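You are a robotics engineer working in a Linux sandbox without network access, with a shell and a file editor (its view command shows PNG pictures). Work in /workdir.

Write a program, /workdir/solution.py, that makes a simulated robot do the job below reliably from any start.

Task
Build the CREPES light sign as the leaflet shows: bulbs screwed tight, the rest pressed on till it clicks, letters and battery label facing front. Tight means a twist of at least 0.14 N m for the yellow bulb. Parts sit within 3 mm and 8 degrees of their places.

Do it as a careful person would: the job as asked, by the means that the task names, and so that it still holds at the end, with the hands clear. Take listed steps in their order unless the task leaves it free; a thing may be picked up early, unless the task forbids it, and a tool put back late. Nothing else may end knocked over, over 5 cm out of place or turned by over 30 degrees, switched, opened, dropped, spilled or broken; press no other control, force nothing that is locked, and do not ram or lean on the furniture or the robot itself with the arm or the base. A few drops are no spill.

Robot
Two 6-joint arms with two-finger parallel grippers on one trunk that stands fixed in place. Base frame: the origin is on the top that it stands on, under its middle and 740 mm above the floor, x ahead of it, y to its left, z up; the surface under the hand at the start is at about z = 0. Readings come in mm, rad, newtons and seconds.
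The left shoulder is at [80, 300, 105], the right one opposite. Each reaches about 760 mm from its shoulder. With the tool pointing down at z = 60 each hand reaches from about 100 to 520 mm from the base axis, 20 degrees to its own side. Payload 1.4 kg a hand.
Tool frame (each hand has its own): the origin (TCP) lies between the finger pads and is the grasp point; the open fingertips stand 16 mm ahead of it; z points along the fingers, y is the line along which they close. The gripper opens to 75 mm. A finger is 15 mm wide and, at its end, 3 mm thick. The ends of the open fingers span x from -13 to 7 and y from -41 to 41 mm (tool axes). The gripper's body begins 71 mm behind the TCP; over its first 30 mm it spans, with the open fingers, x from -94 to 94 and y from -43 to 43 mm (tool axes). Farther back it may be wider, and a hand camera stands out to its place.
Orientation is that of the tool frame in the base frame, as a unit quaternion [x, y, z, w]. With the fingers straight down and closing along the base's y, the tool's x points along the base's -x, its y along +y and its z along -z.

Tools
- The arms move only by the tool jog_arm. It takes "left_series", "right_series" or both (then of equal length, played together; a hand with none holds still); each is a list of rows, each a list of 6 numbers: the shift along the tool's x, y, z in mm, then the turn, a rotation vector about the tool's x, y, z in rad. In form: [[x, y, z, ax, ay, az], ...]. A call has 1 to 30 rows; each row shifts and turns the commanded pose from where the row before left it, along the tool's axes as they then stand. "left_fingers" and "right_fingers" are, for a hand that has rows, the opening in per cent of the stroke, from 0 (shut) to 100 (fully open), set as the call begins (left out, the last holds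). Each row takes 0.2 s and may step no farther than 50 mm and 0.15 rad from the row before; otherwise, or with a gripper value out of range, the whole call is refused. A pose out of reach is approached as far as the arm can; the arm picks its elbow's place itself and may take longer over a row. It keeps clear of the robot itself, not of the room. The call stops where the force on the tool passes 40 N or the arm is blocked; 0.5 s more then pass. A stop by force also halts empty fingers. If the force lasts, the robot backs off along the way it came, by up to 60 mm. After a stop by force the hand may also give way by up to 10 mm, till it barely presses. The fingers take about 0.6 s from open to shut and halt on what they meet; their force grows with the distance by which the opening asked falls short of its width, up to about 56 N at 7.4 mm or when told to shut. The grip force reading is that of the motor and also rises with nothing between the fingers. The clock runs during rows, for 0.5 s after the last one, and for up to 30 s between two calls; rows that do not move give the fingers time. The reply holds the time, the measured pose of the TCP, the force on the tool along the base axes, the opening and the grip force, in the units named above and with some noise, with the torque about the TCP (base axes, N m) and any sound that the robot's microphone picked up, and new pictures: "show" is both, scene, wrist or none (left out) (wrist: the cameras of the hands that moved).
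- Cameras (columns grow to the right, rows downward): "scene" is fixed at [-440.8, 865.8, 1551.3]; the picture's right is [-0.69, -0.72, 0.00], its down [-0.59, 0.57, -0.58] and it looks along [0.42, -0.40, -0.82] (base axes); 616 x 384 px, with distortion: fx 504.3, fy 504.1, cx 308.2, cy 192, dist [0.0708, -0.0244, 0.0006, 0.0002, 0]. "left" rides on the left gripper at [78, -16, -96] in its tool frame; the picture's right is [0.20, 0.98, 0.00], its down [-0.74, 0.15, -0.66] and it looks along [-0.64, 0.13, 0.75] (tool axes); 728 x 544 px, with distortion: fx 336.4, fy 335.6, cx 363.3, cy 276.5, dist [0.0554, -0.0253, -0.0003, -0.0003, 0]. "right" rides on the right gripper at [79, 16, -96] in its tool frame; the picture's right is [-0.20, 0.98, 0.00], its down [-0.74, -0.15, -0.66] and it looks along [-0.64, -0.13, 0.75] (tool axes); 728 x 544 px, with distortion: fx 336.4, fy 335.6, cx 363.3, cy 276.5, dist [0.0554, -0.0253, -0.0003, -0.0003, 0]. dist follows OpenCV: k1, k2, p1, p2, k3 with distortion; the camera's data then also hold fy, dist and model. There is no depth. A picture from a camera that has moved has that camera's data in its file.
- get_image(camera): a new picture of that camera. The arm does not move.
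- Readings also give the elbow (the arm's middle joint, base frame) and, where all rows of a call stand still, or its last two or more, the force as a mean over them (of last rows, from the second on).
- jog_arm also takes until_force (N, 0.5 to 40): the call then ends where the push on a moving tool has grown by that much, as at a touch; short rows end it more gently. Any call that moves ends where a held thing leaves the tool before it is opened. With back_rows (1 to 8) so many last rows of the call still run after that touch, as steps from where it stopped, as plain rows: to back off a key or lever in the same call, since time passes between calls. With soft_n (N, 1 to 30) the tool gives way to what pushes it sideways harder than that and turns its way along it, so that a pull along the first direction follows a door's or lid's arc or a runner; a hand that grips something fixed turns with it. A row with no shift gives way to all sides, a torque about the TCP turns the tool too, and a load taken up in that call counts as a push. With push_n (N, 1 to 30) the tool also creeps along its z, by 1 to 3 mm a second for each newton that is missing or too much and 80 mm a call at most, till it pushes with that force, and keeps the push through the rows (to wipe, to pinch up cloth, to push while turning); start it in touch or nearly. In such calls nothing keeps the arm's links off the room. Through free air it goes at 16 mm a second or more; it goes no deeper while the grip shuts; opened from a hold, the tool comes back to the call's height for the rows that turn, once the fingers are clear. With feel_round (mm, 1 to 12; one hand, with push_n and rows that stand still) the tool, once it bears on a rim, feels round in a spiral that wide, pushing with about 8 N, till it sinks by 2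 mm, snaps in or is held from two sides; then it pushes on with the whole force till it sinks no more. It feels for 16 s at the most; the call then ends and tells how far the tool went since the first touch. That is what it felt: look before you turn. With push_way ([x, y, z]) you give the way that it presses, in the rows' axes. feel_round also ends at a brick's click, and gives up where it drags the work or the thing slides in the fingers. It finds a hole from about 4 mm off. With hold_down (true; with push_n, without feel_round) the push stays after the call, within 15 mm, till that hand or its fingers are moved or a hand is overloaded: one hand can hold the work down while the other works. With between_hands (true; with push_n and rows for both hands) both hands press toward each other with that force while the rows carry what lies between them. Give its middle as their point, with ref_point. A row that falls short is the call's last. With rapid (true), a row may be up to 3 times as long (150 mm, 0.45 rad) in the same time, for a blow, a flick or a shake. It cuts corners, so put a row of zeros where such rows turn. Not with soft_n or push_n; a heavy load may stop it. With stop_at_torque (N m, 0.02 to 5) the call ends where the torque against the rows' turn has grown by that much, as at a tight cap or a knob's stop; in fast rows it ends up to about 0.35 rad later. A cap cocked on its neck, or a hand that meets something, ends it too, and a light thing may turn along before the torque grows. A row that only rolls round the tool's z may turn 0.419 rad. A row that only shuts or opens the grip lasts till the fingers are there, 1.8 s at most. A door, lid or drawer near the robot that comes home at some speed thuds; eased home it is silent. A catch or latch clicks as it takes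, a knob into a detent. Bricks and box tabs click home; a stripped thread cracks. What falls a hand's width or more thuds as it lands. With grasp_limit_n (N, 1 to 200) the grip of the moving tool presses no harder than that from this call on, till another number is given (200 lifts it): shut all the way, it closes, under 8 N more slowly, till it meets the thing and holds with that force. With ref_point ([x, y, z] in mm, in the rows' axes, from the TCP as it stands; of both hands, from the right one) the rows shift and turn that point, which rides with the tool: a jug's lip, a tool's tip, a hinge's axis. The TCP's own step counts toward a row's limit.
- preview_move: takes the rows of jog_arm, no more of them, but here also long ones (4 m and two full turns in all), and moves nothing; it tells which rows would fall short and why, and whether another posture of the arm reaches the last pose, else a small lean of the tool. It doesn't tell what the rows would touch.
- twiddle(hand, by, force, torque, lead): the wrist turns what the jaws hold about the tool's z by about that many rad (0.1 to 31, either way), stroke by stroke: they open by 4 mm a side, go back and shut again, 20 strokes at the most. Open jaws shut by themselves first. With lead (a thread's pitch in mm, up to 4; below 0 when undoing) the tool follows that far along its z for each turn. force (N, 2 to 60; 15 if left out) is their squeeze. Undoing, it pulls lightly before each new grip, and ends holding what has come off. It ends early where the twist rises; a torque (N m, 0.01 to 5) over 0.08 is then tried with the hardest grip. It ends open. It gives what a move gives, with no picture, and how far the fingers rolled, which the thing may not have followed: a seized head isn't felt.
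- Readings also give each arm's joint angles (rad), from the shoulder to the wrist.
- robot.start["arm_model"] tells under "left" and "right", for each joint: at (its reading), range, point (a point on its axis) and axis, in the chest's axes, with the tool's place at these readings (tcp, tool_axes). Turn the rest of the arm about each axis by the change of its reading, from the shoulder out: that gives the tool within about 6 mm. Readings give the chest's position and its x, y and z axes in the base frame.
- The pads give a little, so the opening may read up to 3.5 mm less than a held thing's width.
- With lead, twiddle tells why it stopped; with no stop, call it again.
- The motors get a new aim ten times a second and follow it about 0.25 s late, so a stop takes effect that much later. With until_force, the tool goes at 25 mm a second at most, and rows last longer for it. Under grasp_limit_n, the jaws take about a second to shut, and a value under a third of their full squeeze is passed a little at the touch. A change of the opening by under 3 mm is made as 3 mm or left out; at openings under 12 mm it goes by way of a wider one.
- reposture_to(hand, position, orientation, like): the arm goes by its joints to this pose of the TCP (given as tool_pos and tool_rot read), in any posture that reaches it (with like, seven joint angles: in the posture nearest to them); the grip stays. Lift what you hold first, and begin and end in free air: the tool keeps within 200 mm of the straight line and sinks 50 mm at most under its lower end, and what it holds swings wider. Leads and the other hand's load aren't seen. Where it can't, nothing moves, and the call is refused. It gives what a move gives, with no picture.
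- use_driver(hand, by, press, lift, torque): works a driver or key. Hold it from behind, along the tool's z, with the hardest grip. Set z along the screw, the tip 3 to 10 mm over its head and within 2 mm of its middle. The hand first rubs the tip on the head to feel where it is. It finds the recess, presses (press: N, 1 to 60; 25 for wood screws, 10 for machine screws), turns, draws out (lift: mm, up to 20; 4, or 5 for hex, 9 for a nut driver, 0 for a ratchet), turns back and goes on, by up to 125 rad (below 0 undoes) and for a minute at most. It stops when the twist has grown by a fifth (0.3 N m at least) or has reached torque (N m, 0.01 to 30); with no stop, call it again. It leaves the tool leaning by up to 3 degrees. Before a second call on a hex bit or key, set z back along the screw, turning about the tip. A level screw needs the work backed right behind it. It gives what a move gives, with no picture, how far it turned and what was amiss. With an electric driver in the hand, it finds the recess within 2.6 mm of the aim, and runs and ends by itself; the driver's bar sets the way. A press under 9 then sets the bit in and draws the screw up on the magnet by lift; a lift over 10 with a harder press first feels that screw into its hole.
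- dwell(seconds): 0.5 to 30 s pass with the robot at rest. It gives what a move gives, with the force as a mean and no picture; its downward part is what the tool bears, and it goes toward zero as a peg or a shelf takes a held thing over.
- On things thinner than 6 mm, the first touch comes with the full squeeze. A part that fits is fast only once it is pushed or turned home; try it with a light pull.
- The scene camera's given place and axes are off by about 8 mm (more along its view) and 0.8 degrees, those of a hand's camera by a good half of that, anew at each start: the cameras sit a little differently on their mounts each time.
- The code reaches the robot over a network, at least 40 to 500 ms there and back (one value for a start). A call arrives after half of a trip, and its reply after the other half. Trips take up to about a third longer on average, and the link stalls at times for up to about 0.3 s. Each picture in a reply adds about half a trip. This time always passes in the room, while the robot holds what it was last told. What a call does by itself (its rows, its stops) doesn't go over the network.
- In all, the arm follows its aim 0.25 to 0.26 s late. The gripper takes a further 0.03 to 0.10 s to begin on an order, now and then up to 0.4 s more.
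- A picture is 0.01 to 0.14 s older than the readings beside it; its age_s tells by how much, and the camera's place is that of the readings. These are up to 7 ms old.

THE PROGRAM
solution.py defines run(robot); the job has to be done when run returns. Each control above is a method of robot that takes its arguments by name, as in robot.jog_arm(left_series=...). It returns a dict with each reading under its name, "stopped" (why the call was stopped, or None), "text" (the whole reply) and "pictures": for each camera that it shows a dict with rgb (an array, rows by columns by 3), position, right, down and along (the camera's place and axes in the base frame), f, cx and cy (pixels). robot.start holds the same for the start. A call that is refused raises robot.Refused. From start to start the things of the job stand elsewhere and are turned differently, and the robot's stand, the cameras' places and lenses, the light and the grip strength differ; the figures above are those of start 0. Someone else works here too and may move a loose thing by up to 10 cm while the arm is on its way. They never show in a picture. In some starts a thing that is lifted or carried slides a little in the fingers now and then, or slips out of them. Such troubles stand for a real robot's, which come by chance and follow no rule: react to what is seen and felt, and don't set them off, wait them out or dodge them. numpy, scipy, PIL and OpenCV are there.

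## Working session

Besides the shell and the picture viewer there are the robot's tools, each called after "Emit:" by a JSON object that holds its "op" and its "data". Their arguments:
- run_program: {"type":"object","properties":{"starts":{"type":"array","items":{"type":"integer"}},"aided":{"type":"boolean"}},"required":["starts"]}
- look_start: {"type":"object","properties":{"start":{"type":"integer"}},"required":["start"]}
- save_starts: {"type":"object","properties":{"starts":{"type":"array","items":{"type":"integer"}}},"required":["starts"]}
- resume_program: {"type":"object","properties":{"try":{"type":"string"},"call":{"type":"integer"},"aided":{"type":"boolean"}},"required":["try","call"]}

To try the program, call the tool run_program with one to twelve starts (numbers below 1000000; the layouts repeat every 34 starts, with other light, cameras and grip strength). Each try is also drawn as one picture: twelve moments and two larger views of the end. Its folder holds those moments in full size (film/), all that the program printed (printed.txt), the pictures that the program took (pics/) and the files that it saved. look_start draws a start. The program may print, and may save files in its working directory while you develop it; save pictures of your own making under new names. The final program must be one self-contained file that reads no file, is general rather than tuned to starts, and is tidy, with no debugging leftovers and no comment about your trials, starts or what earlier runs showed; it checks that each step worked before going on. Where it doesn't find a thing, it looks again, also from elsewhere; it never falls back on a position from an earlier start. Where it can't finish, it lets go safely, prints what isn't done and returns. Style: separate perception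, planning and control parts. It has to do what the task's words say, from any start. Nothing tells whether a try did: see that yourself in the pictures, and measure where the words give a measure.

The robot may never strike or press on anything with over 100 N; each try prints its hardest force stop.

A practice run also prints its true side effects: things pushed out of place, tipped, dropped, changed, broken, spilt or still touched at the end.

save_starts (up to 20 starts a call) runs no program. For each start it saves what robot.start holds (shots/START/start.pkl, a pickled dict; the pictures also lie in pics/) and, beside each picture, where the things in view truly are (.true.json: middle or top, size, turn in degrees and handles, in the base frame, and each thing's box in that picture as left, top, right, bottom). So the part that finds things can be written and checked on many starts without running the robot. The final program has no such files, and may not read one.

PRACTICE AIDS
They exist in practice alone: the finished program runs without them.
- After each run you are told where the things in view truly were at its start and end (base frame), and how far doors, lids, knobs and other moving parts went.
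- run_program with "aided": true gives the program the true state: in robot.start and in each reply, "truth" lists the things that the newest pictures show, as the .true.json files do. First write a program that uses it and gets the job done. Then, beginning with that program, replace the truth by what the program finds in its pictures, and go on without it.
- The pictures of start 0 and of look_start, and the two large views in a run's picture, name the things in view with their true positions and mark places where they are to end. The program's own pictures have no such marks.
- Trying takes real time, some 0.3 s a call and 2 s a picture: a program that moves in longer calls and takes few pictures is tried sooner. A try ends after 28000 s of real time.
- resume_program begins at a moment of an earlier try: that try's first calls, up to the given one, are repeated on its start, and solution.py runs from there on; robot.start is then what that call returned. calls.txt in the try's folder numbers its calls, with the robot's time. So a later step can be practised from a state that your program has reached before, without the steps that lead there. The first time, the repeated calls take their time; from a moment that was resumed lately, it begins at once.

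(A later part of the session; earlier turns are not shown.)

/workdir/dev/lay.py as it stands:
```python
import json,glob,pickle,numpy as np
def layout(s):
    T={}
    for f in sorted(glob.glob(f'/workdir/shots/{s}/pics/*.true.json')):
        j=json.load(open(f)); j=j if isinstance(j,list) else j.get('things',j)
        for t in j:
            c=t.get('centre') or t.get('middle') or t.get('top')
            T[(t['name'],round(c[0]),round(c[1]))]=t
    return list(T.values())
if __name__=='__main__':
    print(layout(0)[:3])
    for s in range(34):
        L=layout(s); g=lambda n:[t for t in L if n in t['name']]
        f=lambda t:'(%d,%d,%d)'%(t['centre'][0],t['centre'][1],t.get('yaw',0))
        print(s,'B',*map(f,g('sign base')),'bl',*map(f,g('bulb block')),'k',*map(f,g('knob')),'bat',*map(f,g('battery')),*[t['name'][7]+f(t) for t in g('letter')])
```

```bash
cd /workdir; cat dev/dry.py; cat dev/v_drop.py
```

```text
"""dry run: python3 dry.py [-v] layouts... ; kinematic robot, true-pose eyes"""
from u import *
import pickle,sol,builtins,traceback,types
from lay import layout
V='-v' in sys.argv
W=types.SimpleNamespace()
def say(*a):
    W.log.append(' '.join(map(str,a)))
    if V: builtins.print('%4d'%W.robot.t,*a,flush=True)
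sol.print=lambda *a:(W.bad.append(str(a[0])),say('PRINT',*a))
sol.DRAG_PRESS=0.
class Fake:
    class Refused(Exception): pass
    def __init__(s):
        d=pickle.load(open('/workdir/shots/%d/start.pkl'%W.n,'rb'));s.T={h:pose(Rotation.from_quat(d[h+'_tool_rot']).as_matrix(),d[h+'_tool_pos']) for h in HANDS};s.gap={h:75. for h in HANDS};s.t=0;s.n=0;s.pics=0;s.start=s.reply(None)
    def reply(s,stopped):
        o={'left_wrist_force':[0,0,0],'right_wrist_force':[0,0,0],'stopped':stopped,'pictures':{h:None for h in HANDS}}
        for h in HANDS: o.update({h+'_tool_pos':s.T[h][:3,3].copy(),h+'_tool_rot':Rotation.from_matrix(s.T[h][:3,:3]).as_quat(),h+'_finger_gap':s.gap[h]})
        return o
    def jog_arm(s,**kw):
        h=[h for h in HANDS if h+'_series' in kw][0];s.t+=.8;s.n+=1;s.pics+='show' in kw
        if h+'_fingers' in kw:
            g=kw[h+'_fingers']*.75;s.gap[h]=W.width-1 if g==0 and 'grasp_limit_n' in kw else g;s.t+=.7
        for r in kw[h+'_series']:
            new=s.T[h]@from_step(np.array(r));s.t+=.2
            if 'stop_at_torque' in kw:
                W.turned-=Rotation.from_matrix(new[:3,:3]@s.T[h][:3,:3].T).as_rotvec()[2]
                if W.turned>19: W.turned=19;return s.reply('the torque grew')
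            W.sweep+=[blend(s.T[h],new,k) for k in (.33,.66,1)];s.T[h]=new;q=arm_joints(h,new)
            if joint_room(q)<-.05: W.warn.add('joint%d'%np.argmin(np.minimum(q-JOINT_LOW,JOINT_HIGH-q)));say('joint limit',h,np.degrees(q).round())
            if body_gap(h,q)<-3: W.warn.add('body');say('body',h,body_gap(h,q))
        collide(s,h);return s.reply(None)
def collide(s,h):
    T=np.array(W.sweep);W.sweep=[];job=W.job;hold=job.mover.hold
    if not job.rig.calibration.sightings or sys._getframe(4).f_code.co_name=='bear': return
    H=W.true.copy();sh=job.rig.arms[h].shape
    for t in job.room.things+job.room.lost:
        if not(hold and t is hold.thing) and t is not W.target: stamp_points(H,carry(t.pose,t.kind.skin))
    for n,P in (('hand',carry(T,sh.opened(s.gap[h]))),('arm',sh.arm(arm_joints(h,T))))+((('load',carry(T,carry(hold.in_tool,hold.thing.kind.shell))),) if hold and hold.arm.hand==h and sys._getframe(4).f_code.co_name in('move','travel') else ()):
        P=P[9:] if n=='load' and len(P)>9 and hold.thing.kind.name=='bulb' else P;d=(P[...,2]-H[map_cells(P)]);k=np.unravel_index(d.argmin(),d.shape)
        if d.min()<-3: W.warn.add('HIT-'+n);say('HIT',n,h,P[k].round(),d.min().round(),[sys._getframe(k).f_code.co_name for k in (4,5,6,7)])
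def mount(s,arm):
    y=-SIDE[arm.hand];R=np.array([[-.2*y,.98,0],[-.74,-.15*y,-.66],[-.64,-.13*y,.75]]).T
    arm.mount=pose(Rotation.from_matrix(R).as_matrix(),[78,16*y,-96]);arm.mount_support=1
Eyes.find_mount=mount
class Pic:
    def __init__(s,arm): s.arm=arm;s.camera=arm.tool@arm.mount
    def pixels_of(s,p): return p
    def shows(s,p): return np.ones(len(p))
Eyes.picture=lambda s,arm,wait=False:Pic(arm)
def survey(s):
    K=s.eyes.kinds;L=W.L;room=s.room;b=[t for t in L if 'sign base' in t['name']][0];C=s.rig.calibration
    C.values[-3:]=*b['centre'][:2],np.radians(b['yaw']);C.sightings=[None]
    for t in L:
        n=t['name'];c=t['centre'];T=on_table(c[0],c[1],np.radians(t['yaw']))
        k=K[n[7].upper()] if 'letter' in n else K['battery'] if 'battery' in n else K['knob'] if 'knob' in n else K['bulb'] if 'yellow' in n else None
        if k and room.lacks(k) and not any(norm(o.middle[:2]-c[:2])<10 for o in room.things): room.enter(Thing(k,T@k.rests[0]))
    for k in K.values():
        if room.lacks(k): W.warn.add('truth lacks '+k.name)
    H=cv2.dilate(truemap([t for t in L if 'block' not in t['name']]),disc(8))[::2,::2];lv=np.array(LEVELS+(TALLEST,))
    room.ceiling[:]=lv[np.searchsorted(lv,np.minimum(H,TALLEST))];room.ceiling[:52]=TALLEST
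    W.true=np.zeros(MAP_SHAPE,np.int16)
    for arm in s.rig.arms.values(): room.landmarks.append(.93*arm.tool[:2,3]);s.mover.rise(arm,325)
    W.robot.t=100;W.true=truemap(L);stamp_points(W.true,carry(C.base,room.base_skin))
Scout.survey=survey
Scout.look_round=lambda s,w,any_rest=False:(say('look round',len(s.look(w))),setattr(W,'word',W.word+'?'))
def find_lost(s):
    for t in list(s.room.lost):
        for arm in s.rig.arms.values(): s.mover.rise(arm,125.)
        s.look(Wish(table_points(t.middle,130,26),270));s.room.lost.remove(t);s.room.enter(Thing(t.kind,t.pose))
Scout.find_lost=find_lost
Eyes.find_nearby=lambda s,p,k,g,*a:(Fit(g,None,1.,99,99),g)
def label(s,p,frame):
    m=s.kinds['battery'].model.middle;true=frame@shift(*m)@pose(W.flip)@shift(*-m)
    if unit(p.camera[:3,3]-carry(true,[0,-14,56]))@-true[:3,1]>.2: W.flip=np.eye(3);return true
Eyes.read_label=label
def sight(s,arm,thing,source): thing.pose=source;return source
Mover.sight=sight;Mover.regard=lambda s,p:None
Fitter.locate=lambda s,p,seat:(p,s.rig.calibration.base@seat.frame)
Eyes.find_on_seat=lambda s,p,k,seat,place:-W.turned/19*11.5
def wrapm(cls,name,before):
    old=getattr(cls,name)
    def new(s,*a,**k): before(s,*a,**k);return old(s,*a,**k)
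    setattr(cls,name,new)
def lean(T): return '%d'%np.degrees(np.arccos(np.clip(-T[2,2],-1,1)))
def take(s,t,tr):
    W.width=tr.grip.width;W.turned=0;W.word+=('+'+t.kind.name[0] if sys._getframe(3).f_code.co_name=='move_aside' else '')+tr.hand[0]+(lean(tr.grip.tool) if tr.station.seat else '')
    say('take',t.kind.name,tr.hand,t.middle.round(),lean(tr.source@tr.grip.tool),'->',tr.target[:3,3].round(),lean(tr.target@tr.grip.tool),'up' if tr.target[2,2]>.9 else 'lying')
wrapm(Mover,'take',take)
wrapm(Mover,'sight',lambda s,a,t,*x:setattr(W,'target',t));wrapm(Screwer,'inspect',lambda s,a,t:setattr(W,'target',t))
wrapm(Mover,'travel',lambda s,*a,**k:setattr(W,'target',None))
wrapm(Mover,'drag',lambda s,t,d:(say('drag',t.kind.name,d.hand,t.middle.round(),d.pull.round(),lean(d.tool)),setattr(W,'word',W.word+'~%s%s/%d'%(t.kind.name[0],lean(d.tool),norm(d.pull)))))
wrapm(Descent,'bear',lambda s,*a:setattr(s.arm.rig,'heard','snap'))
wrapm(Screwer,'turn',lambda s,arm,st,*a,**k:(setattr(W,'width',39),setattr(W,'word',W.word+'.')))
wrapm(Job,'fill',lambda s,seat:setattr(W,'word',W.word+' '+seat.kind[:2]+':'))
def dry(n,flip):
    W.n=n;W.__dict__.update(L=layout(n),robot=Fake(),log=[],bad=[],warn=set(),word='',turned=0,width=0,flip=turn(1,np.pi*flip));t=time.process_time()
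    W.sweep=[];W.target=None;job=W.job=Job(W.robot)
    try: job.build()
    except Setback as x: W.bad.append('STOP '+str(x))
    except Exception: traceback.print_exc()
    left=[s.name for s in job.open_seats()]
    builtins.print(n,'OK' if not left else 'FAIL %s'%left,'%ds %dc %dp cpu%d'%(W.robot.t,W.robot.n,W.robot.pics,time.process_time()-t),W.word.replace('.',''),*W.warn,len(W.bad),*sorted(set(W.bad))[:3],flush=True)
    return job
if __name__=='__main__':
    for n in [int(a) for a in sys.argv[1:] if a!='-v'] or range(34): dry(n%34,(n+n//34)%2)
def variant(robot):
    global CAP,MOSTP,MOST_MOVES
    CAP,MOSTP,MOST_MOVES=2700,70,12
    rnd=np.random.default_rng(int(robot.start['left_tool_pos'][0]*10));done=set();old=Job.deliver;oldfill=Job.fill;cur={}
    def fill(s,seat): cur['seat']=seat;oldfill(s,seat)
    def deliver(s,station,target,lift):
        h=s.mover.hold;seat=cur.get('seat')
        if lift and seat and not h.thing.kind.round and seat.kind==h.thing.kind.name and seat not in done and (station.seat or rnd.random()<.35):
            reach=s.mover.reach(h.arm,h.thing);B=s.rig.calibration.base
            for k in range(600):
                p=carry(B,[rnd.uniform(-220,220),rnd.uniform(-95,90),0]);f=pose(turn(2,rnd.uniform(-1,1))@(target if k%2 else h.pose)[:3,:3]);P=carry(f,h.thing.kind.shell)
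                f=shift(*(p-P.mean(0))[:2],rnd.uniform(75,150)-P[:,2].min())@f;t=h.tool_for(f)
                if reach.room(t)>.05 and reach.clearance(t,STROKE,carry(h.in_tool,h.thing.kind.shell))>14:
                    done.add(seat);s.mover.carry_over(f,lift,0.);h.arm.jog([h.arm.aim]*5,STROKE,look=True)
                    note('LET FALL',_lie(h.thing.kind,h.pose),'on base',carry(inverse(B),p).round())
                    h.thing.pose,h.thing.dropped,s.mover.hold=h.pose,True,None;s.room.lose(h.thing);raise Setback('let fall')
        old(s,station,target,lift)
    Job.deliver,Job.fill=deliver,fill
```

```bash
cd /workdir; cat src/80_moves.py src/82_fitting.py
```

```text
# ----------------------------------------------------------------------------------------------
# Control: taking, carrying and putting down
# ----------------------------------------------------------------------------------------------

PARKED = np.array([-0.5, -0.35, 1.2, 1.45, np.pi / 2, 0.0])
TOUCH, DRAG_PRESS, DRAG_FRICTION = 16.0, 8.0, 0.4


class NoWay(Setback):
    """There is not room enough for a move."""


@dataclass
class Hold:
    """A part in a hand: its pose in the tool frame as it was gripped, and as it was last seen."""
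    arm: Arm
    thing: Thing
    grip: Grip
    gripped: np.ndarray
    in_tool: np.ndarray

    @property
    def pose(self):
        return self.arm.tool @ self.in_tool

    def tool_for(self, frame):
        return frame @ inverse(self.in_tool)


class Mover:
    """Moves the arms and the parts about without touching anything else."""

    def __init__(self, rig, eyes, room):
        self.rig, self.eyes, self.room = rig, eyes, room
        self.hold = None

    def reach(self, arm, *without, coming=()):
        """What an arm can do while the other is parked, leaving some parts out of account."""
        heights = self.room.heights(without, coming)
        parked, points, _ = arm_chain(OTHER[arm.hand], PARKED)
        for x, y, _ in np.linspace(points[2], parked[:3, 3], 5):
            stamp_column(heights, x, y, 85, WALL)
        return Reach(arm.shape, self.rig.calibration, Terrain(heights))

    def reaches(self, *without, coming=()):
        return {hand: self.reach(arm, *without, coming=coming) for hand, arm in self.rig.arms.items()}

    def move(self, arm, ends, gap=None, look=False, **options):
        """Runs through row ends that should meet nothing."""
        stopped = arm.jog(ends + ends[-1:] * look, gap, look, **options)
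        if look and not stopped and arm.astray(ends[-1]):
            arm.resume()
            stopped = "it fell short" if apart(arm.reading, ends[-1])[0] > 20.0 else None
        self.checked(stopped)

    def checked(self, stopped=None):
        """Makes sure that a held part is still there and that the last move was not stopped."""
        hold = self.hold
        if hold and hold.arm.gap < 0.45 * hold.grip.width:
            hold.thing.pose, hold.thing.dropped, self.hold = hold.pose, True, None
            self.room.lose(hold.thing)
            raise Setback(f"the {hold.thing.kind.name} slipped out of the fingers")
        if stopped:
            raise Setback(f"a move was cut short: {stopped}")

    def travel(self, arm, joints, gap=None, first=(), look=True):
        """Goes through the row ends of first, then by a free way to the joint angles."""
        hold = self.hold if self.hold and self.hold.arm is arm else None
        start = arm_joints(arm.hand, first[-1]) if len(first) else arm.joints
        load = carry(hold.in_tool, hold.thing.kind.shell) if hold else None
        path = self.reach(arm, hold and hold.thing).route(start, joints, max(arm.gap, gap or 0.0), load)
        if path is None:
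            raise NoWay(f"no free way for the {arm.hand} arm")
        self.move(arm, [*first, *arm.way(path)], gap, look)
        arm.aim = blend(arm.aim, arm.reading, 0.75)

    def rise(self, arm, height):
        """Raises the hand straight up, if it is lower than that."""
        reach, here = self.reach(arm), arm.tool
        path = [reach.joints(reach.eased(shift(0, 0, step) @ here)) for step in np.arange(0.0, height - here[2, 3], 10.0)]
        if len(path) > 1:
            arm.jog(arm.way(np.clip(path, reach.low, reach.high)))

    def park(self, arm):
        if np.abs(arm.joints - PARKED)[:5].max() > 0.1:
            self.travel(arm, np.append(PARKED[:5], np.clip(arm.joints[5], -1.0, 1.0)), look=False)

    def working_arm(self, hand):
        self.park(self.rig.arms[OTHER[hand]])
        return self.rig.arms[hand]

    def bring(self, arm, tool, within, tries=2):
        """Corrects the aim till the tool is that near a pose; returns how far off it stays."""
        for _ in range(tries):
            distance, angle = apart(arm.tool, tool)
            if distance < within and angle < within / 80 or distance > 9.0 or arm.strained:
                break
            arm.correct(tool)
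        return apart(arm.tool, tool)[0]

    def back_off(self, arm, gap=None, look=False):
        """Opens the fingers, if asked, and draws the hand back along itself."""
        if gap is not None:
            arm.grip(gap)
        here = arm.tool
        ends = arm.line(here, self.reach(arm).eased(here @ shift(0, 0, -BACK_OFF)), STEADY)
        arm.jog(ends + ends[-1:] * look, look=look)

    def come_near(self, hand, thing, source, tool, gap):
        """Goes to just behind a tool pose at a part and measures the part; returns the arm and that pose anew."""
        arm = self.working_arm(hand)
        reach = self.reach(arm, thing)
        self.travel(arm, reach.joints(reach.eased(tool @ shift(0, 0, -BACK_OFF))), gap)
        found = self.sight(arm, thing, source)
        corrected = thing.pose @ inverse(source) @ tool
        distance, angle = apart(tool, corrected)
        if distance > 16 or angle > 0.25 or reach.room(corrected) < -0.01 or reach.clearance(corrected, gap) < 0.0:
            raise Setback(f"the {thing.kind.name} does not lie as was thought")
        self.room.unsettle(thing)
        return arm, found @ inverse(source) @ tool

    def watch(self, arm, thing, source):
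        """A picture of a resting part, its fit and its pose; while that is not as expected, the arm may be swaying."""
        picture, last = self.eyes.picture(arm), source
        others = self.eyes.surroundings(other for other in self.room.things if other is not thing)
        for looks_left in (2, 1, 0):
            fit, found = self.eyes.find_nearby(picture, thing.kind, source, others)
            moved = carry(picture.camera @ fit.seen_from, thing.kind.model.middle) - carry(last, thing.kind.model.middle)
            if abs(moved[2]) < 3.0 and norm(moved) < 9.0 or not looks_left:
                return picture, fit, found
            picture, last = self.eyes.picture(arm, wait=True), picture.camera @ fit.seen_from

    def sight(self, arm, thing, source):
        """Measures a resting part from nearby and makes sure what it is; returns its pose as this arm sees it."""
        kind, (picture, fit, found) = thing.kind, self.watch(arm, thing, source)
        face_on = abs(unit(picture.camera[:3, 3] - thing.middle) @ source[:3, 1]) > 0.55
        if kind.colour == RED and fit.count > 20 and face_on and thing.credit < np.inf:
            self.room.rename(thing, self.eyes.likeliest_letter(picture, kind, found))
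            if thing.kind is not kind:
                raise Setback(f"the {kind.name} has turned out to be the {thing.kind.name}")
        if fit.support < kind.least_support or fit.count < 20:
            self.room.lose(thing)
            raise Setback(f"the {kind.name} is not where it was")
        if lies_askew(kind, source):
            thing.pose = found
            return found
        if abs(source[2, 3] - nearest_rest(kind, source)[0][2, 3]) < 8:
            self.eyes.learn(picture, fit, at_height(found, nearest_rest(kind, source)[0]))
        found = nearest_rest(kind, picture.camera @ fit.seen_from)[1]
        thing.pose = at_height(found, source)
        return found

    def take(self, thing, transfer):
        """Goes to a part, measures it from nearby and grips it."""
        grip, reach = transfer.grip, self.reach(self.rig.arms[transfer.hand], thing)
        tool, wide = transfer.source @ grip.tool, opening_for(grip.width)
        openings = [(wide, 10.0), (wide - 4.0, 10.0), (wide - 8.0, 10.0), (opening_for(grip.width, tight=True), 3.0)]
        gap = max(openings, key=lambda option: min(reach.clearance(tool, option[0]), option[1]))[0]
        thing.shunned.append((transfer.hand, grip))
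        arm, tool = self.come_near(transfer.hand, thing, transfer.source, tool, gap)
        over = self.reach(arm).eased(tool @ shift(0, 0, -0.75 * BACK_OFF))
        stopped = arm.jog(arm.line(arm.tool, over, SLOW) + arm.line(over, tool, (12.0, 0.04)), until_force=TOUCH)
        if self.bring(arm, tool, 1.8, tries=0 if stopped else 2) < 5.0:
            arm.grip(0.0, grasp_limit_n=thing.kind.squeeze)
            if abs(arm.gap - grip.width + 1.0) < 5.0:
                astray = to_step(inverse(arm.tool) @ tool) * ([1, 0, 1, 1, 1, 1] if thing.kind.name == "bulb" else
                                                               [1, 0, 1, 0, 1, 0])
                in_tool = from_step(astray) @ inverse(grip.tool)
                self.hold, thing.seat = Hold(arm, thing, grip, in_tool, in_tool), None
                return
        self.back_off(arm, gap)
        raise Setback(f"the {thing.kind.name} was not gripped")

    def regard(self, picture):
        """Measures anew how the held part sits in the fingers, and whether it has slid."""
        hold = self.hold
        near = [(thing.kind.model, thing.pose) for thing in self.room.things
                if thing is not hold.thing and norm(thing.middle - picture.camera[:3, 3]) < 150]
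        hold.in_tool, slid = self.eyes.find_held(picture, hold.thing.kind, hold.gripped, near)
        if slid:
            hold.gripped = hold.in_tool

    def lift_clear(self):
        """Raises the held part straight up, out of what it may be caught in; returns whether it is still held."""
        hold = self.hold
        self.rise(hold.arm, hold.arm.tool[2, 3] + np.clip(125.0 - carry(hold.pose, hold.thing.kind.shell)[:, 2].min(), 0.0, 45.0))
        try:
            self.regard(self.eyes.picture(hold.arm))
            self.checked()
        except Setback as setback:
            print(setback)
        return self.hold is not None

    def carry_over(self, target, lift, over, spare=0.0):
        """Lifts the held part and brings it to that high over a pose, or up to spare higher if there is room."""
        hold, first = self.hold, []
        arm, here, reach = hold.arm, hold.arm.tool, self.reach(hold.arm, hold.thing)
        if lift:
            first += arm.line(here, shift(0, 0, lift) @ here, SLOW)
            first += arm.line(shift(0, 0, lift) @ here, reach.eased(shift(0, 0, lift + 15) @ here), STEADY)
        for height in over + np.linspace(spare, 0.0, 1 + int(spare / 8)):
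            tool = reach.eased(hold.tool_for(shift(0, 0, height) @ target))
            if reach.room(tool) > -0.02 and reach.clearance(tool, arm.gap) > LEAST_CLEARANCE:
                break
        self.travel(arm, reach.joints(tool), first=first)

    def put_down(self, target):
        """Sets the held part, which hangs just over a place on the table, down there."""
        hold, arm = self.hold, self.hold.arm
        self.regard(self.eyes.picture(arm))
        tool, reach = hold.tool_for(target), self.reach(arm, hold.thing)
        if reach.room(tool) < -0.03 or reach.clearance(tool, opening_for(hold.grip.width)) < -6.0:
            raise Setback(f"the {hold.thing.kind.name} has slid too far to be put down there")
        over, tool = reach.eased(shift(0, 0, 8.5) @ tool), shift(0, 0, -1.5) @ tool
        arm.jog(arm.line(arm.tool, over, SLOW) + arm.line(over, tool, (5.0, 0.03)))
        self.checked()
        self.let_go(shift(*(hold.pose - target)[:2, 3], 0) @ target, opening_for(hold.grip.width))

    def abandon(self):
        """Lowers the held part till it meets something, and lets go of it there."""
        hold, arm = self.hold, self.hold.arm
        height = max(carry(hold.pose, hold.thing.kind.shell)[:, 2].min(), 1.0)
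        arm.jog(arm.line(arm.tool, shift(0, 0, -height) @ arm.tool, SLOW), until_force=10.0)
        self.let_go(hold.pose, opening_for(hold.grip.width))
        hold.thing.dropped = True
        self.room.lose(hold.thing)

    def let_go(self, frame, gap, seat=None):
        hold, self.hold = self.hold, None
        hold.thing.pose, hold.thing.seat, hold.thing.shunned, hold.thing.dropped = frame, seat, [], False
        self.room.follow_base()
        self.back_off(hold.arm, gap)

    def drag(self, thing, drag):
        """Presses the shut fingertips on a part, draws it along the table, and measures it where it ends up."""
        arm, tool = self.come_near(drag.hand, thing, thing.pose, drag.tool, 0.0)
        over = shift(0, 0, 12) @ tool
        slide = pose(position=np.outer(np.linspace(0, 1, 2 + int(norm(drag.pull) / 10)), drag.pull) - 2.5 * UP) @ tool
        forces = DRAG_PRESS * (np.outer(ramp(np.arange(len(slide)), 0, 2), DRAG_FRICTION * unit(drag.pull)) - UP)
        pressed = [arm_pose(arm.hand, arm.joints_for(step) + arm.bearing(step, step[:3, 3], force))
                   for step, force in zip(slide, forces)]
        stopped = arm.jog(arm.line(arm.tool, over, SLOW) + paced(np.array([arm.as_read(over), pressed[0]]), (6.0, 0.03))
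                          + pressed[:1] + pressed + pressed[-1:])
        thing.pose, thing.shunned = shift(*(arm.tool - tool)[:2, 3], 0) @ thing.pose, []
        here, reach = arm.tool, self.reach(arm, thing)
        over = reach.eased(shift(0, 0, 14) @ here)
        self.move(arm, arm.line(here, over, SLOW) + arm.line(over, reach.eased(over @ shift(0, 0, -25)), STEADY), look=True)
        self.sight(arm, thing, thing.pose)
        self.checked(stopped)
# ----------------------------------------------------------------------------------------------
# Control: pressing parts home
# ----------------------------------------------------------------------------------------------

PUSHES = (18.0, 26.0, 33.0)
# Where to try a part that does not go in, in mm along and across the camera's line of sight.
NUDGES = ((0.0, 0.0), (1.6, 0.0), (-1.6, 0.0), (0.0, 1.6), (0.0, -1.6), (3.2, 0.0), (-3.2, 0.0))


class BaseAstray(Setback):
    """The sign's base is not where it was."""


class Fitter:
    """Lines a held part up with its seat on the base, lowers it and presses it till it clicks."""

    def __init__(self, mover):
        self.mover, self.rig, self.eyes, self.room = mover, mover.rig, mover.eyes, mover.room

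    def sight_base(self, picture, seat):
        """A picture and its fit of the base; while that is not as expected, the arm may be swaying and looks again."""
        hold, known, last = self.mover.hold, self.rig.calibration.base @ seat.frame, None
        others = [(thing.kind.model, thing.pose) for thing in self.room.things if thing.seat]
        others += [(hold.thing.kind.model, hold.pose)] if hold else []
        for looks_left in (3, 2, 1, 0):
            fit = self.eyes.measure_base(picture, others)
            seen = picture.camera @ fit.seen_from @ seat.frame
            steady = apart(known, seen)[0] < 4.0 or last is not None and apart(last, seen)[0] < 1.0
            if fit.shown <= 40 or fit.support > 0.45 and steady or not looks_left:
                return picture, fit
            picture, last = self.eyes.picture(picture.arm, wait=True), seen

    def locate(self, picture, seat):
        """A picture and a seat's pose as it shows it; if it shows too little of the base, as it is known."""
        calibration = self.rig.calibration
        picture, fit = self.sight_base(picture, seat)
        if fit.support < 0.3 and fit.shown > 40:
            raise BaseAstray("the base is not where it was")
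        distance, angle = apart(calibration.base @ seat.frame, picture.camera @ fit.seen_from @ seat.frame)
        if fit.support < 0.45 or fit.count < 25 or angle > 0.06:
            return picture, calibration.base @ seat.frame
        if distance > 8.0:
            calibration.release_base()
        self.eyes.learn(picture, fit)
        self.room.follow_base()
        return picture, picture.camera @ fit.seen_from @ seat.frame

    def goal(self, seat):
        """Looks at the held part and its seat; returns the pose that the part is to have there."""
        hold = self.mover.hold
        picture = self.eyes.picture(hold.arm)
        self.mover.regard(picture)
        _, goal = self.locate(picture, seat)
        if hold.thing.kind.round:
            goal = goal @ pose(turn(2, heading(inverse(goal) @ hold.pose)))
        reach, tool = self.mover.reach(hold.arm, hold.thing), hold.tool_for(goal)
        if reach.room(tool) < -0.04 or reach.clearance(tool, hold.grip.width) < -5.0:
            raise Setback(f"the {hold.thing.kind.name} has slid too far in the fingers")
        return goal

    def approach(self, seat, target, lift):
        """Carries the held part to its seat, with a halt to look on the way down; returns its pose there."""
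        self.mover.carry_over(target, lift, seat.lead + 11.0, 32.0)
        goal = self.goal(seat)
        self.mover.carry_over(goal, 0.0, seat.lead + 11.0)
        return goal

    def align(self, seat, descent, goal):
        """Brings the held part just over its seat by eye; returns the pose that it is to have there."""
        hold = self.mover.hold
        for count in range(6):
            self.mover.checked(descent.hover(hold.tool_for(shift(0, 0, seat.lead + 4.0) @ goal)))
            goal = self.goal(seat)
            error, leeway = to_step(inverse(goal) @ hold.pose), 1.0 + 0.3 * count
            if np.hypot(*error[:2]) < 0.6 * leeway and norm(error[3:]) < 0.016 * leeway:
                return goal
        raise Setback(f"the {hold.thing.kind.name} could not be lined up")

    def entries(self, seat, goal, depth, within):
        """Lowers the held part till it is that near its goal, trying round it; yields the descent each time it is."""
        hold = self.mover.hold
        descent = Descent(hold.arm, hold.tool_for(goal))
        for along, across in NUDGES:
            goal = self.align(seat, descent, goal)
            sight = unit((goal - hold.arm.tool @ hold.arm.mount)[:3, 3] * [1, 1, 0])
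            nudged = shift(*along * sight + across * np.cross(UP, sight)) @ goal
            if along or across:
                self.mover.checked(descent.hover(hold.tool_for(shift(0, 0, seat.lead + 4.0) @ nudged), look=False))
            self.mover.checked(descent.sink(hold.tool_for(shift(0, 0, -depth) @ nudged)))
            if (hold.pose - goal)[2, 3] < within and norm((hold.pose - nudged)[:2, 3]) < 6.0:
                yield descent, goal
            self.mover.checked(descent.sink(hold.tool_for(shift(0, 0, seat.lead + 8.0) @ nudged)))

    def press_home(self, seat, goal):
        """Presses the held part, which hangs over its seat, till it clicks, and lets go of it."""
        hold, self.rig.heard = self.mover.hold, ""
        for descent, goal in self.entries(seat, goal, 0.0, 0.55 * seat.lead):
            tool = shift(0, 0, (goal - hold.pose)[2, 3]) @ hold.arm.tool
            for force in PUSHES:
                if self.rig.clicked or descent.bear(tool, (tool @ hold.in_tool)[:3, 3], force):
                    break
            descent.bear(tool, goal[:3, 3], 0.0)
            if self.rig.clicked:
                hold.thing.seated = True
                self.mover.let_go(goal, opening_for(hold.grip.width, True), seat)
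                return
            self.mover.checked()
        raise Setback(f"the {hold.thing.kind.name} did not click home")
```

```bash
cd /workdir; cat src/86_plans.py src/90_job.py
```

```text
# ----------------------------------------------------------------------------------------------
# Planning: which part to move next, and how
# ----------------------------------------------------------------------------------------------

NEIGHBOURHOOD, FLAT_TOP = 210.0, 45.0


def lift_at(thing):
    """How far a part has to go straight up from where it rests."""
    if thing.seat:
        return thing.seat.lead + 8.0
    return 24.0 if thing.kind.name == "bulb" or thing.bottom > 15.0 else 12.0


def fewest_transfers(thing):
    """A battery has to be left where its label can be read before it goes to its seat."""
    return 2 if thing.kind.name == "battery" and not thing.oriented else 1


def label_shows(frames):
    """Whether the hands' cameras can see the front of a battery that has these poses."""
    sideways = np.sum(frames[..., :2, 1] * unit(frames[..., :2, 3]), -1) > -0.1
    return sideways & (np.abs(frames[..., 2, 2]) > 0.9) | (frames[..., 2, 1] < -0.9)


class Strategist:
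    """Plans transfers and drags for the parts as the room now holds them."""

    def __init__(self, room, kinds, reaches, random):
        self.room, self.kinds, self.reaches, self.random = room, kinds, reaches, random
        self.daring = 0

    def station_at(self, seat, cost=0.0):
        return Station(self.kinds[seat.kind].alike(self.room.calibration.base @ seat.frame), seat.lead + 10.0, cost, seat)

    def layovers(self, thing, seat=None, any_rest=False):
        """The stations at which a part can be left on its way to a seat."""
        kind = thing.kind
        if kind.name == "bulb":
            return [self.station_at(other, 0.5) for other in self.room.empty_seats(kind) if other is not seat]
        present = nearest_rest(kind, thing.pose)[0]
        rests = [rest for number, rest in enumerate(kind.rests) if number < kind.layovers or rest is present
                 or any_rest and not kind.round]
        stations = [Station(shift(*place, 0) @ SPINS @ rest, 12.0,
                            0.002 * max(0.0, 110.0 - width) + self.random.uniform(0, 0.01 + 0.1 * self.daring))
                    for place, width in self.room.free_spots(thing) for rest in rests if width > 62 or abs(rest[2, 2]) > 0.9]
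        if kind.name == "battery" and not thing.oriented:
            for station in stations:
                station.cost += 1.5 * ~label_shows(station.poses)
        return stations

    def _chain(self, thing, layovers, goals, **options):
        here = Station(thing.kind.alike(thing.pose), lift_at(thing), seat=thing.seat)
        return TransferPlanner(thing.kind, self.reaches(thing), here, layovers, goals, thing.shunned, **options).plan()

    def to_seat(self, things, seat):
        """The part with the cheapest chain of transfers to a seat, and that chain (empty if there is none)."""
        plans = [(*self._chain(thing, self.layovers(thing, seat), [self.station_at(seat)], fewest=fewest_transfers(thing)), thing)
                 for thing in things]
        _, chain, thing = min(plans, key=lambda plan: (plan[0], foot_distance(plan[2].middle)))
        return thing, chain

    def rescue(self, thing, seat):
        """The first transfer of a chain to a seat that may use any grip and any rest, or None."""
        kind, reaches, lift = thing.kind, self.reaches(thing), lift_at(thing)
        kind = kind.with_grips(kind.grips + grips_with_room(reaches, kind.spare_grips, thing.pose, lift))
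        here = Station(kind.alike(thing.pose), lift, seat=thing.seat, tight=True)
        chain = TransferPlanner(kind, reaches, here, self.layovers(thing, seat, any_rest=True), [self.station_at(seat)],
                                thing.shunned, fewest_transfers(thing)).plan()[1]
        return chain[0] if chain else None

    def shut_in(self, thing, seat):
        """Whether no hand has room to hold a part in a seat."""
        station = self.station_at(seat)
        return not TransferPlanner(thing.kind, self.reaches(thing), station, [], [station]).plan()[1]

    def coming(self, thing):
        """The parts that will be on the base by the time that a part has its turn."""
        seats = self.room.seats[:self.room.seats.index(self.room.empty_seats(thing.kind)[-1])]
        return [Thing(self.kinds[seat.kind], self.room.calibration.base @ seat.frame) for seat in seats]

    def gets_hemmed_in(self, thing):
        """Whether the sign, as it grows, will stand in the way of a part that lies near it or far beyond it."""
        loose = [other for other in self.room.things if not other.seat]
        off_base = np.abs(carry(inverse(self.room.calibration.base), thing.middle)[:2]) - [210.0, 75.0]
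        at_risk = off_base.max() < 150.0 or foot_distance(thing.middle) > 560.0
        return at_risk and not good_grips(self.reaches(*loose, coming=self.coming(thing)), thing.kind, thing.pose)

    def aside(self, thing, place):
        """A transfer that leaves a part lying well away from a place, or None."""
        goals = [station for station in self.layovers(thing) if norm((station.poses[0, :3, 3] - place)[:2]) > NEIGHBOURHOOD + 40.0]
        for station in goals:
            station.cost += 0.5 * (carry(station.poses[0], thing.kind.shell)[:, 2].max() > FLAT_TOP)
        chain = goals and self._chain(thing, [], goals, later_reaches=self.reaches(thing, coming=self.coming(thing)))[1]
        return chain[0] if chain else None

    def drag(self, thing, anyhow=False, away_from=None):
        """A drag that brings a lying part to or toward where it can be taken well, or (anyhow) elsewhere; or None."""
        kind, frame = thing.kind, thing.pose
        if kind.name == "bulb" or thing.top > FLAT_TOP or thing.seat:
            return None
        reaches, later = self.reaches(thing), self.reaches(thing, coming=self.coming(thing))
        planner = DragPlanner(kind, frame, Terrain(self.room.heights([thing])), later, self.random)
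        rankings = [planner.anywhere] if anyhow else [planner.to_grips, planner.toward_grips]
        if away_from is not None and good_grips(later, kind, frame):
            rankings = [lambda: planner.away_from(away_from)]
        return next(filter(None, (drag_along(reaches, kind, frame, pull) for ranking in rankings for pull in ranking())), None)

    def neighbours(self, thing, place):
        """The other loose parts near a place, the nearest first."""
        others = [other for other in self.room.things if other is not thing and not other.seat and other.kind.name != "bulb"]
        others.sort(key=lambda other: norm((other.middle - place)[:2]))
        return [other for other in others if norm((other.middle - place)[:2]) < NEIGHBOURHOOD]
# ----------------------------------------------------------------------------------------------
# The job
# ----------------------------------------------------------------------------------------------

MOST_MOVES = 20


class Job:
    """The leaflet's steps, each tried anew from what is seen till it is done."""

    def __init__(self, robot):
        self.rig, self.kinds, self.random = Rig(robot), kit(), np.random.default_rng(0)
        self.eyes = Eyes(self.rig, self.kinds)
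        self.room = Room(self.rig.calibration, self.eyes.base)
        self.mover = Mover(self.rig, self.eyes, self.room)
        self.scout = Scout(self.mover, self.random)
        self.fitter = Fitter(self.mover)
        self.screwer = Screwer(self.fitter)
        self.strategist = Strategist(self.room, self.kinds, self.mover.reaches, self.random)

    def open_seats(self):
        return [seat for seat in self.room.seats if not any(thing.seated and thing.seat is seat for thing in self.room.things)]

    def build(self):
        self.scout.survey()
        base = self.rig.calibration.base
        bulbs = np.mean([thing.middle for thing in self.scout.find(self.kinds["bulb"])] or [base[:3, 3]], 0)
        foot = ARM_FOOT * [1, np.sign(bulbs[1]), 1]
        sockets = sorted(self.room.seats[:len(SOCKETS)], key=lambda seat: -norm((base @ seat.frame)[:3, 3] - foot))
        knob, battery, *letters = self.room.seats[len(SOCKETS):]
        for step in (sockets, [knob], [battery], letters[:3], letters[3:]):
            if step[0] in (sockets[0], letters[0]):
                self.look_ahead()
            for seat in step * 2:
                if seat in self.open_seats():
                    self.fill(seat)

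    def attempt(self, name, step, *arguments):
        """Does a step; after a setback, gets ready to go on."""
        try:
            step(*arguments)
        except Setback as setback:
            print(f"{name}: {setback}")
            self.strategist.daring += 1
            if isinstance(setback, BaseAstray):
                self.scout.find_base()
            if isinstance(setback, NoWay):
                self.room.berth = max(self.room.berth - 1, LEAST_BERTH)
            self.put_away()

    def look_ahead(self):
        """Moves the parts that the growing sign would hem in."""
        for _ in range(3):
            self.scout.find_lost()
            for thing in list(self.room.things):
                if thing in self.room.things and not thing.seat and thing.kind.name != "bulb" and self.strategist.gets_hemmed_in(thing):
                    self.attempt(thing.kind.name, self.move_aside, thing, self.rig.calibration.base[:3, 3])

    def fill(self, seat):
        self.strategist.daring, self.room.berth = 0, USUAL_BERTH
        for _ in range(MOST_MOVES):
            self.attempt(seat.name, self.advance, seat)
            if seat not in self.open_seats():
                return

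    def advance(self, seat):
        """Brings a part one move nearer to being fast in a seat."""
        things = self.scout.find(self.kinds[seat.kind])
        if not things:
            raise Setback(f"no {seat.kind} was found")
        things = [thing for thing in things if thing.seat is seat] or things
        if seat.kind == "bulb" and things[0].seat is seat:
            self.screwer.screw_tight(things[0])
            return
        if seat.kind == "battery" and not things[0].oriented and (things[0].upright or label_shows(things[0].pose)):
            self.scout.read_label(things[0])
        thing, chain = self.strategist.to_seat(things, seat)
        if len(thing.shunned) > 2 and self.draw(thing, anyhow=True):
            return
        if chain:
            self.transfer(thing, chain[0])
        else:
            self.make_reachable(thing, seat)

    def transfer(self, thing, transfer):
        lift = lift_at(thing)
        self.mover.take(thing, transfer)
        self.deliver(transfer.station, transfer.target, lift)

    def deliver(self, station, target, lift):
        """Brings the held part to a pose at a station and leaves it there."""
        if station.seat is None:
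            self.mover.carry_over(target, lift, station.lift + 10.0)
            self.mover.put_down(target)
        elif station.seat.kind == "bulb":
            self.screwer.set_in(station.seat, self.fitter.approach(station.seat, target, lift))
        else:
            self.fitter.press_home(station.seat, self.fitter.approach(station.seat, target, lift))

    def move_aside(self, thing, place):
        """Carries or draws a part away from a place, if that can be done; returns whether it was."""
        transfer = self.strategist.aside(thing, place)
        if transfer:
            self.transfer(thing, transfer)
            return True
        return self.draw(thing, away_from=place)

    def draw(self, thing, **options):
        drag = self.strategist.drag(thing, **options)
        if drag:
            self.mover.drag(thing, drag)
        return drag is not None

    def rescue(self, thing, seat):
        transfer = self.strategist.rescue(thing, seat)
        if transfer:
            self.transfer(thing, transfer)
        return transfer is not None

    def make_reachable(self, thing, seat):
        """With no usual chain of transfers: tries other grips, draws the part, looks for free space, or clears some."""
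        self.strategist.daring += 1
        at_hand = good_grips(self.mover.reaches(thing), thing.kind, thing.pose) > 0
        flat = thing.top < FLAT_TOP
        if not flat and self.rescue(thing, seat) or not at_hand and self.draw(thing):
            return
        place = (self.rig.calibration.base @ seat.frame)[:3, 3] if at_hand else thing.middle
        if len(thing.views) < 2 + self.strategist.daring // 5 and self.scout.explore(place, thing.views):
            return
        if any(self.move_aside(other, place) for other in self.strategist.neighbours(thing, place)):
            return
        if flat and self.rescue(thing, seat) or not self.strategist.shut_in(thing, seat) and self.draw(thing, anyhow=True):
            return
        self.scout.explore(place, thing.views)
        thing.doubtful = thing.dropped and self.strategist.daring % 6 < 2
        raise NoWay(f"no way was found to bring the {thing.kind.name} to its place")

    def put_away(self):
        """After a setback: sets a held part down wherever that can be done."""
        hold = self.mover.hold
        if hold is None or not self.mover.lift_clear():
            return
        thing, places = hold.thing, []
        reach, gap = self.mover.reach(hold.arm, thing), opening_for(hold.grip.width)
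        stations = self.strategist.layovers(thing)
        if thing.kind.name == "bulb" and abs(thing.pose[2, 3] - BLOCK_FLOOR) < 8.0:
            stations.append(Station(thing.pose @ SPINS, 24.0, 1.5))
        for station in stations:
            tools = hold.tool_for(station.poses)
            room = np.minimum(reach.room(tools), reach.room(shift(0, 0, station.lift) @ tools))
            for index in np.flatnonzero(room > 0.05):
                if reach.clearance(tools[index], gap) > 3.0:
                    travel = np.abs(reach.joints(tools[index]) - hold.arm.joints).max()
                    places.append((station.cost[index] + 0.3 * travel - min(room[index], 0.2), station, station.poses[index]))
        for _, station, target in sorted(places, key=lambda place: place[0])[:12]:
            try:
                self.deliver(station, target, 0.0)
            except Setback as setback:
                print(f"{thing.kind.name}: {setback}")
            if self.mover.hold is None:
                thing.shunned.append((hold.arm.hand, hold.grip))
                return
        self.mover.abandon()

    def finish(self):
        for arm in self.rig.arms.values():
            try:
                self.mover.park(arm)
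            except Setback:
                self.mover.rise(arm, TALLEST)
        if self.open_seats():
            print("Not done: " + ", ".join(seat.name for seat in self.open_seats()))
        else:
            print("The sign is built.")


def run(robot):
    job = Job(robot)
    try:
        job.build()
    except Setback as setback:
        print(f"Stopped: {setback}")
    job.finish()
```

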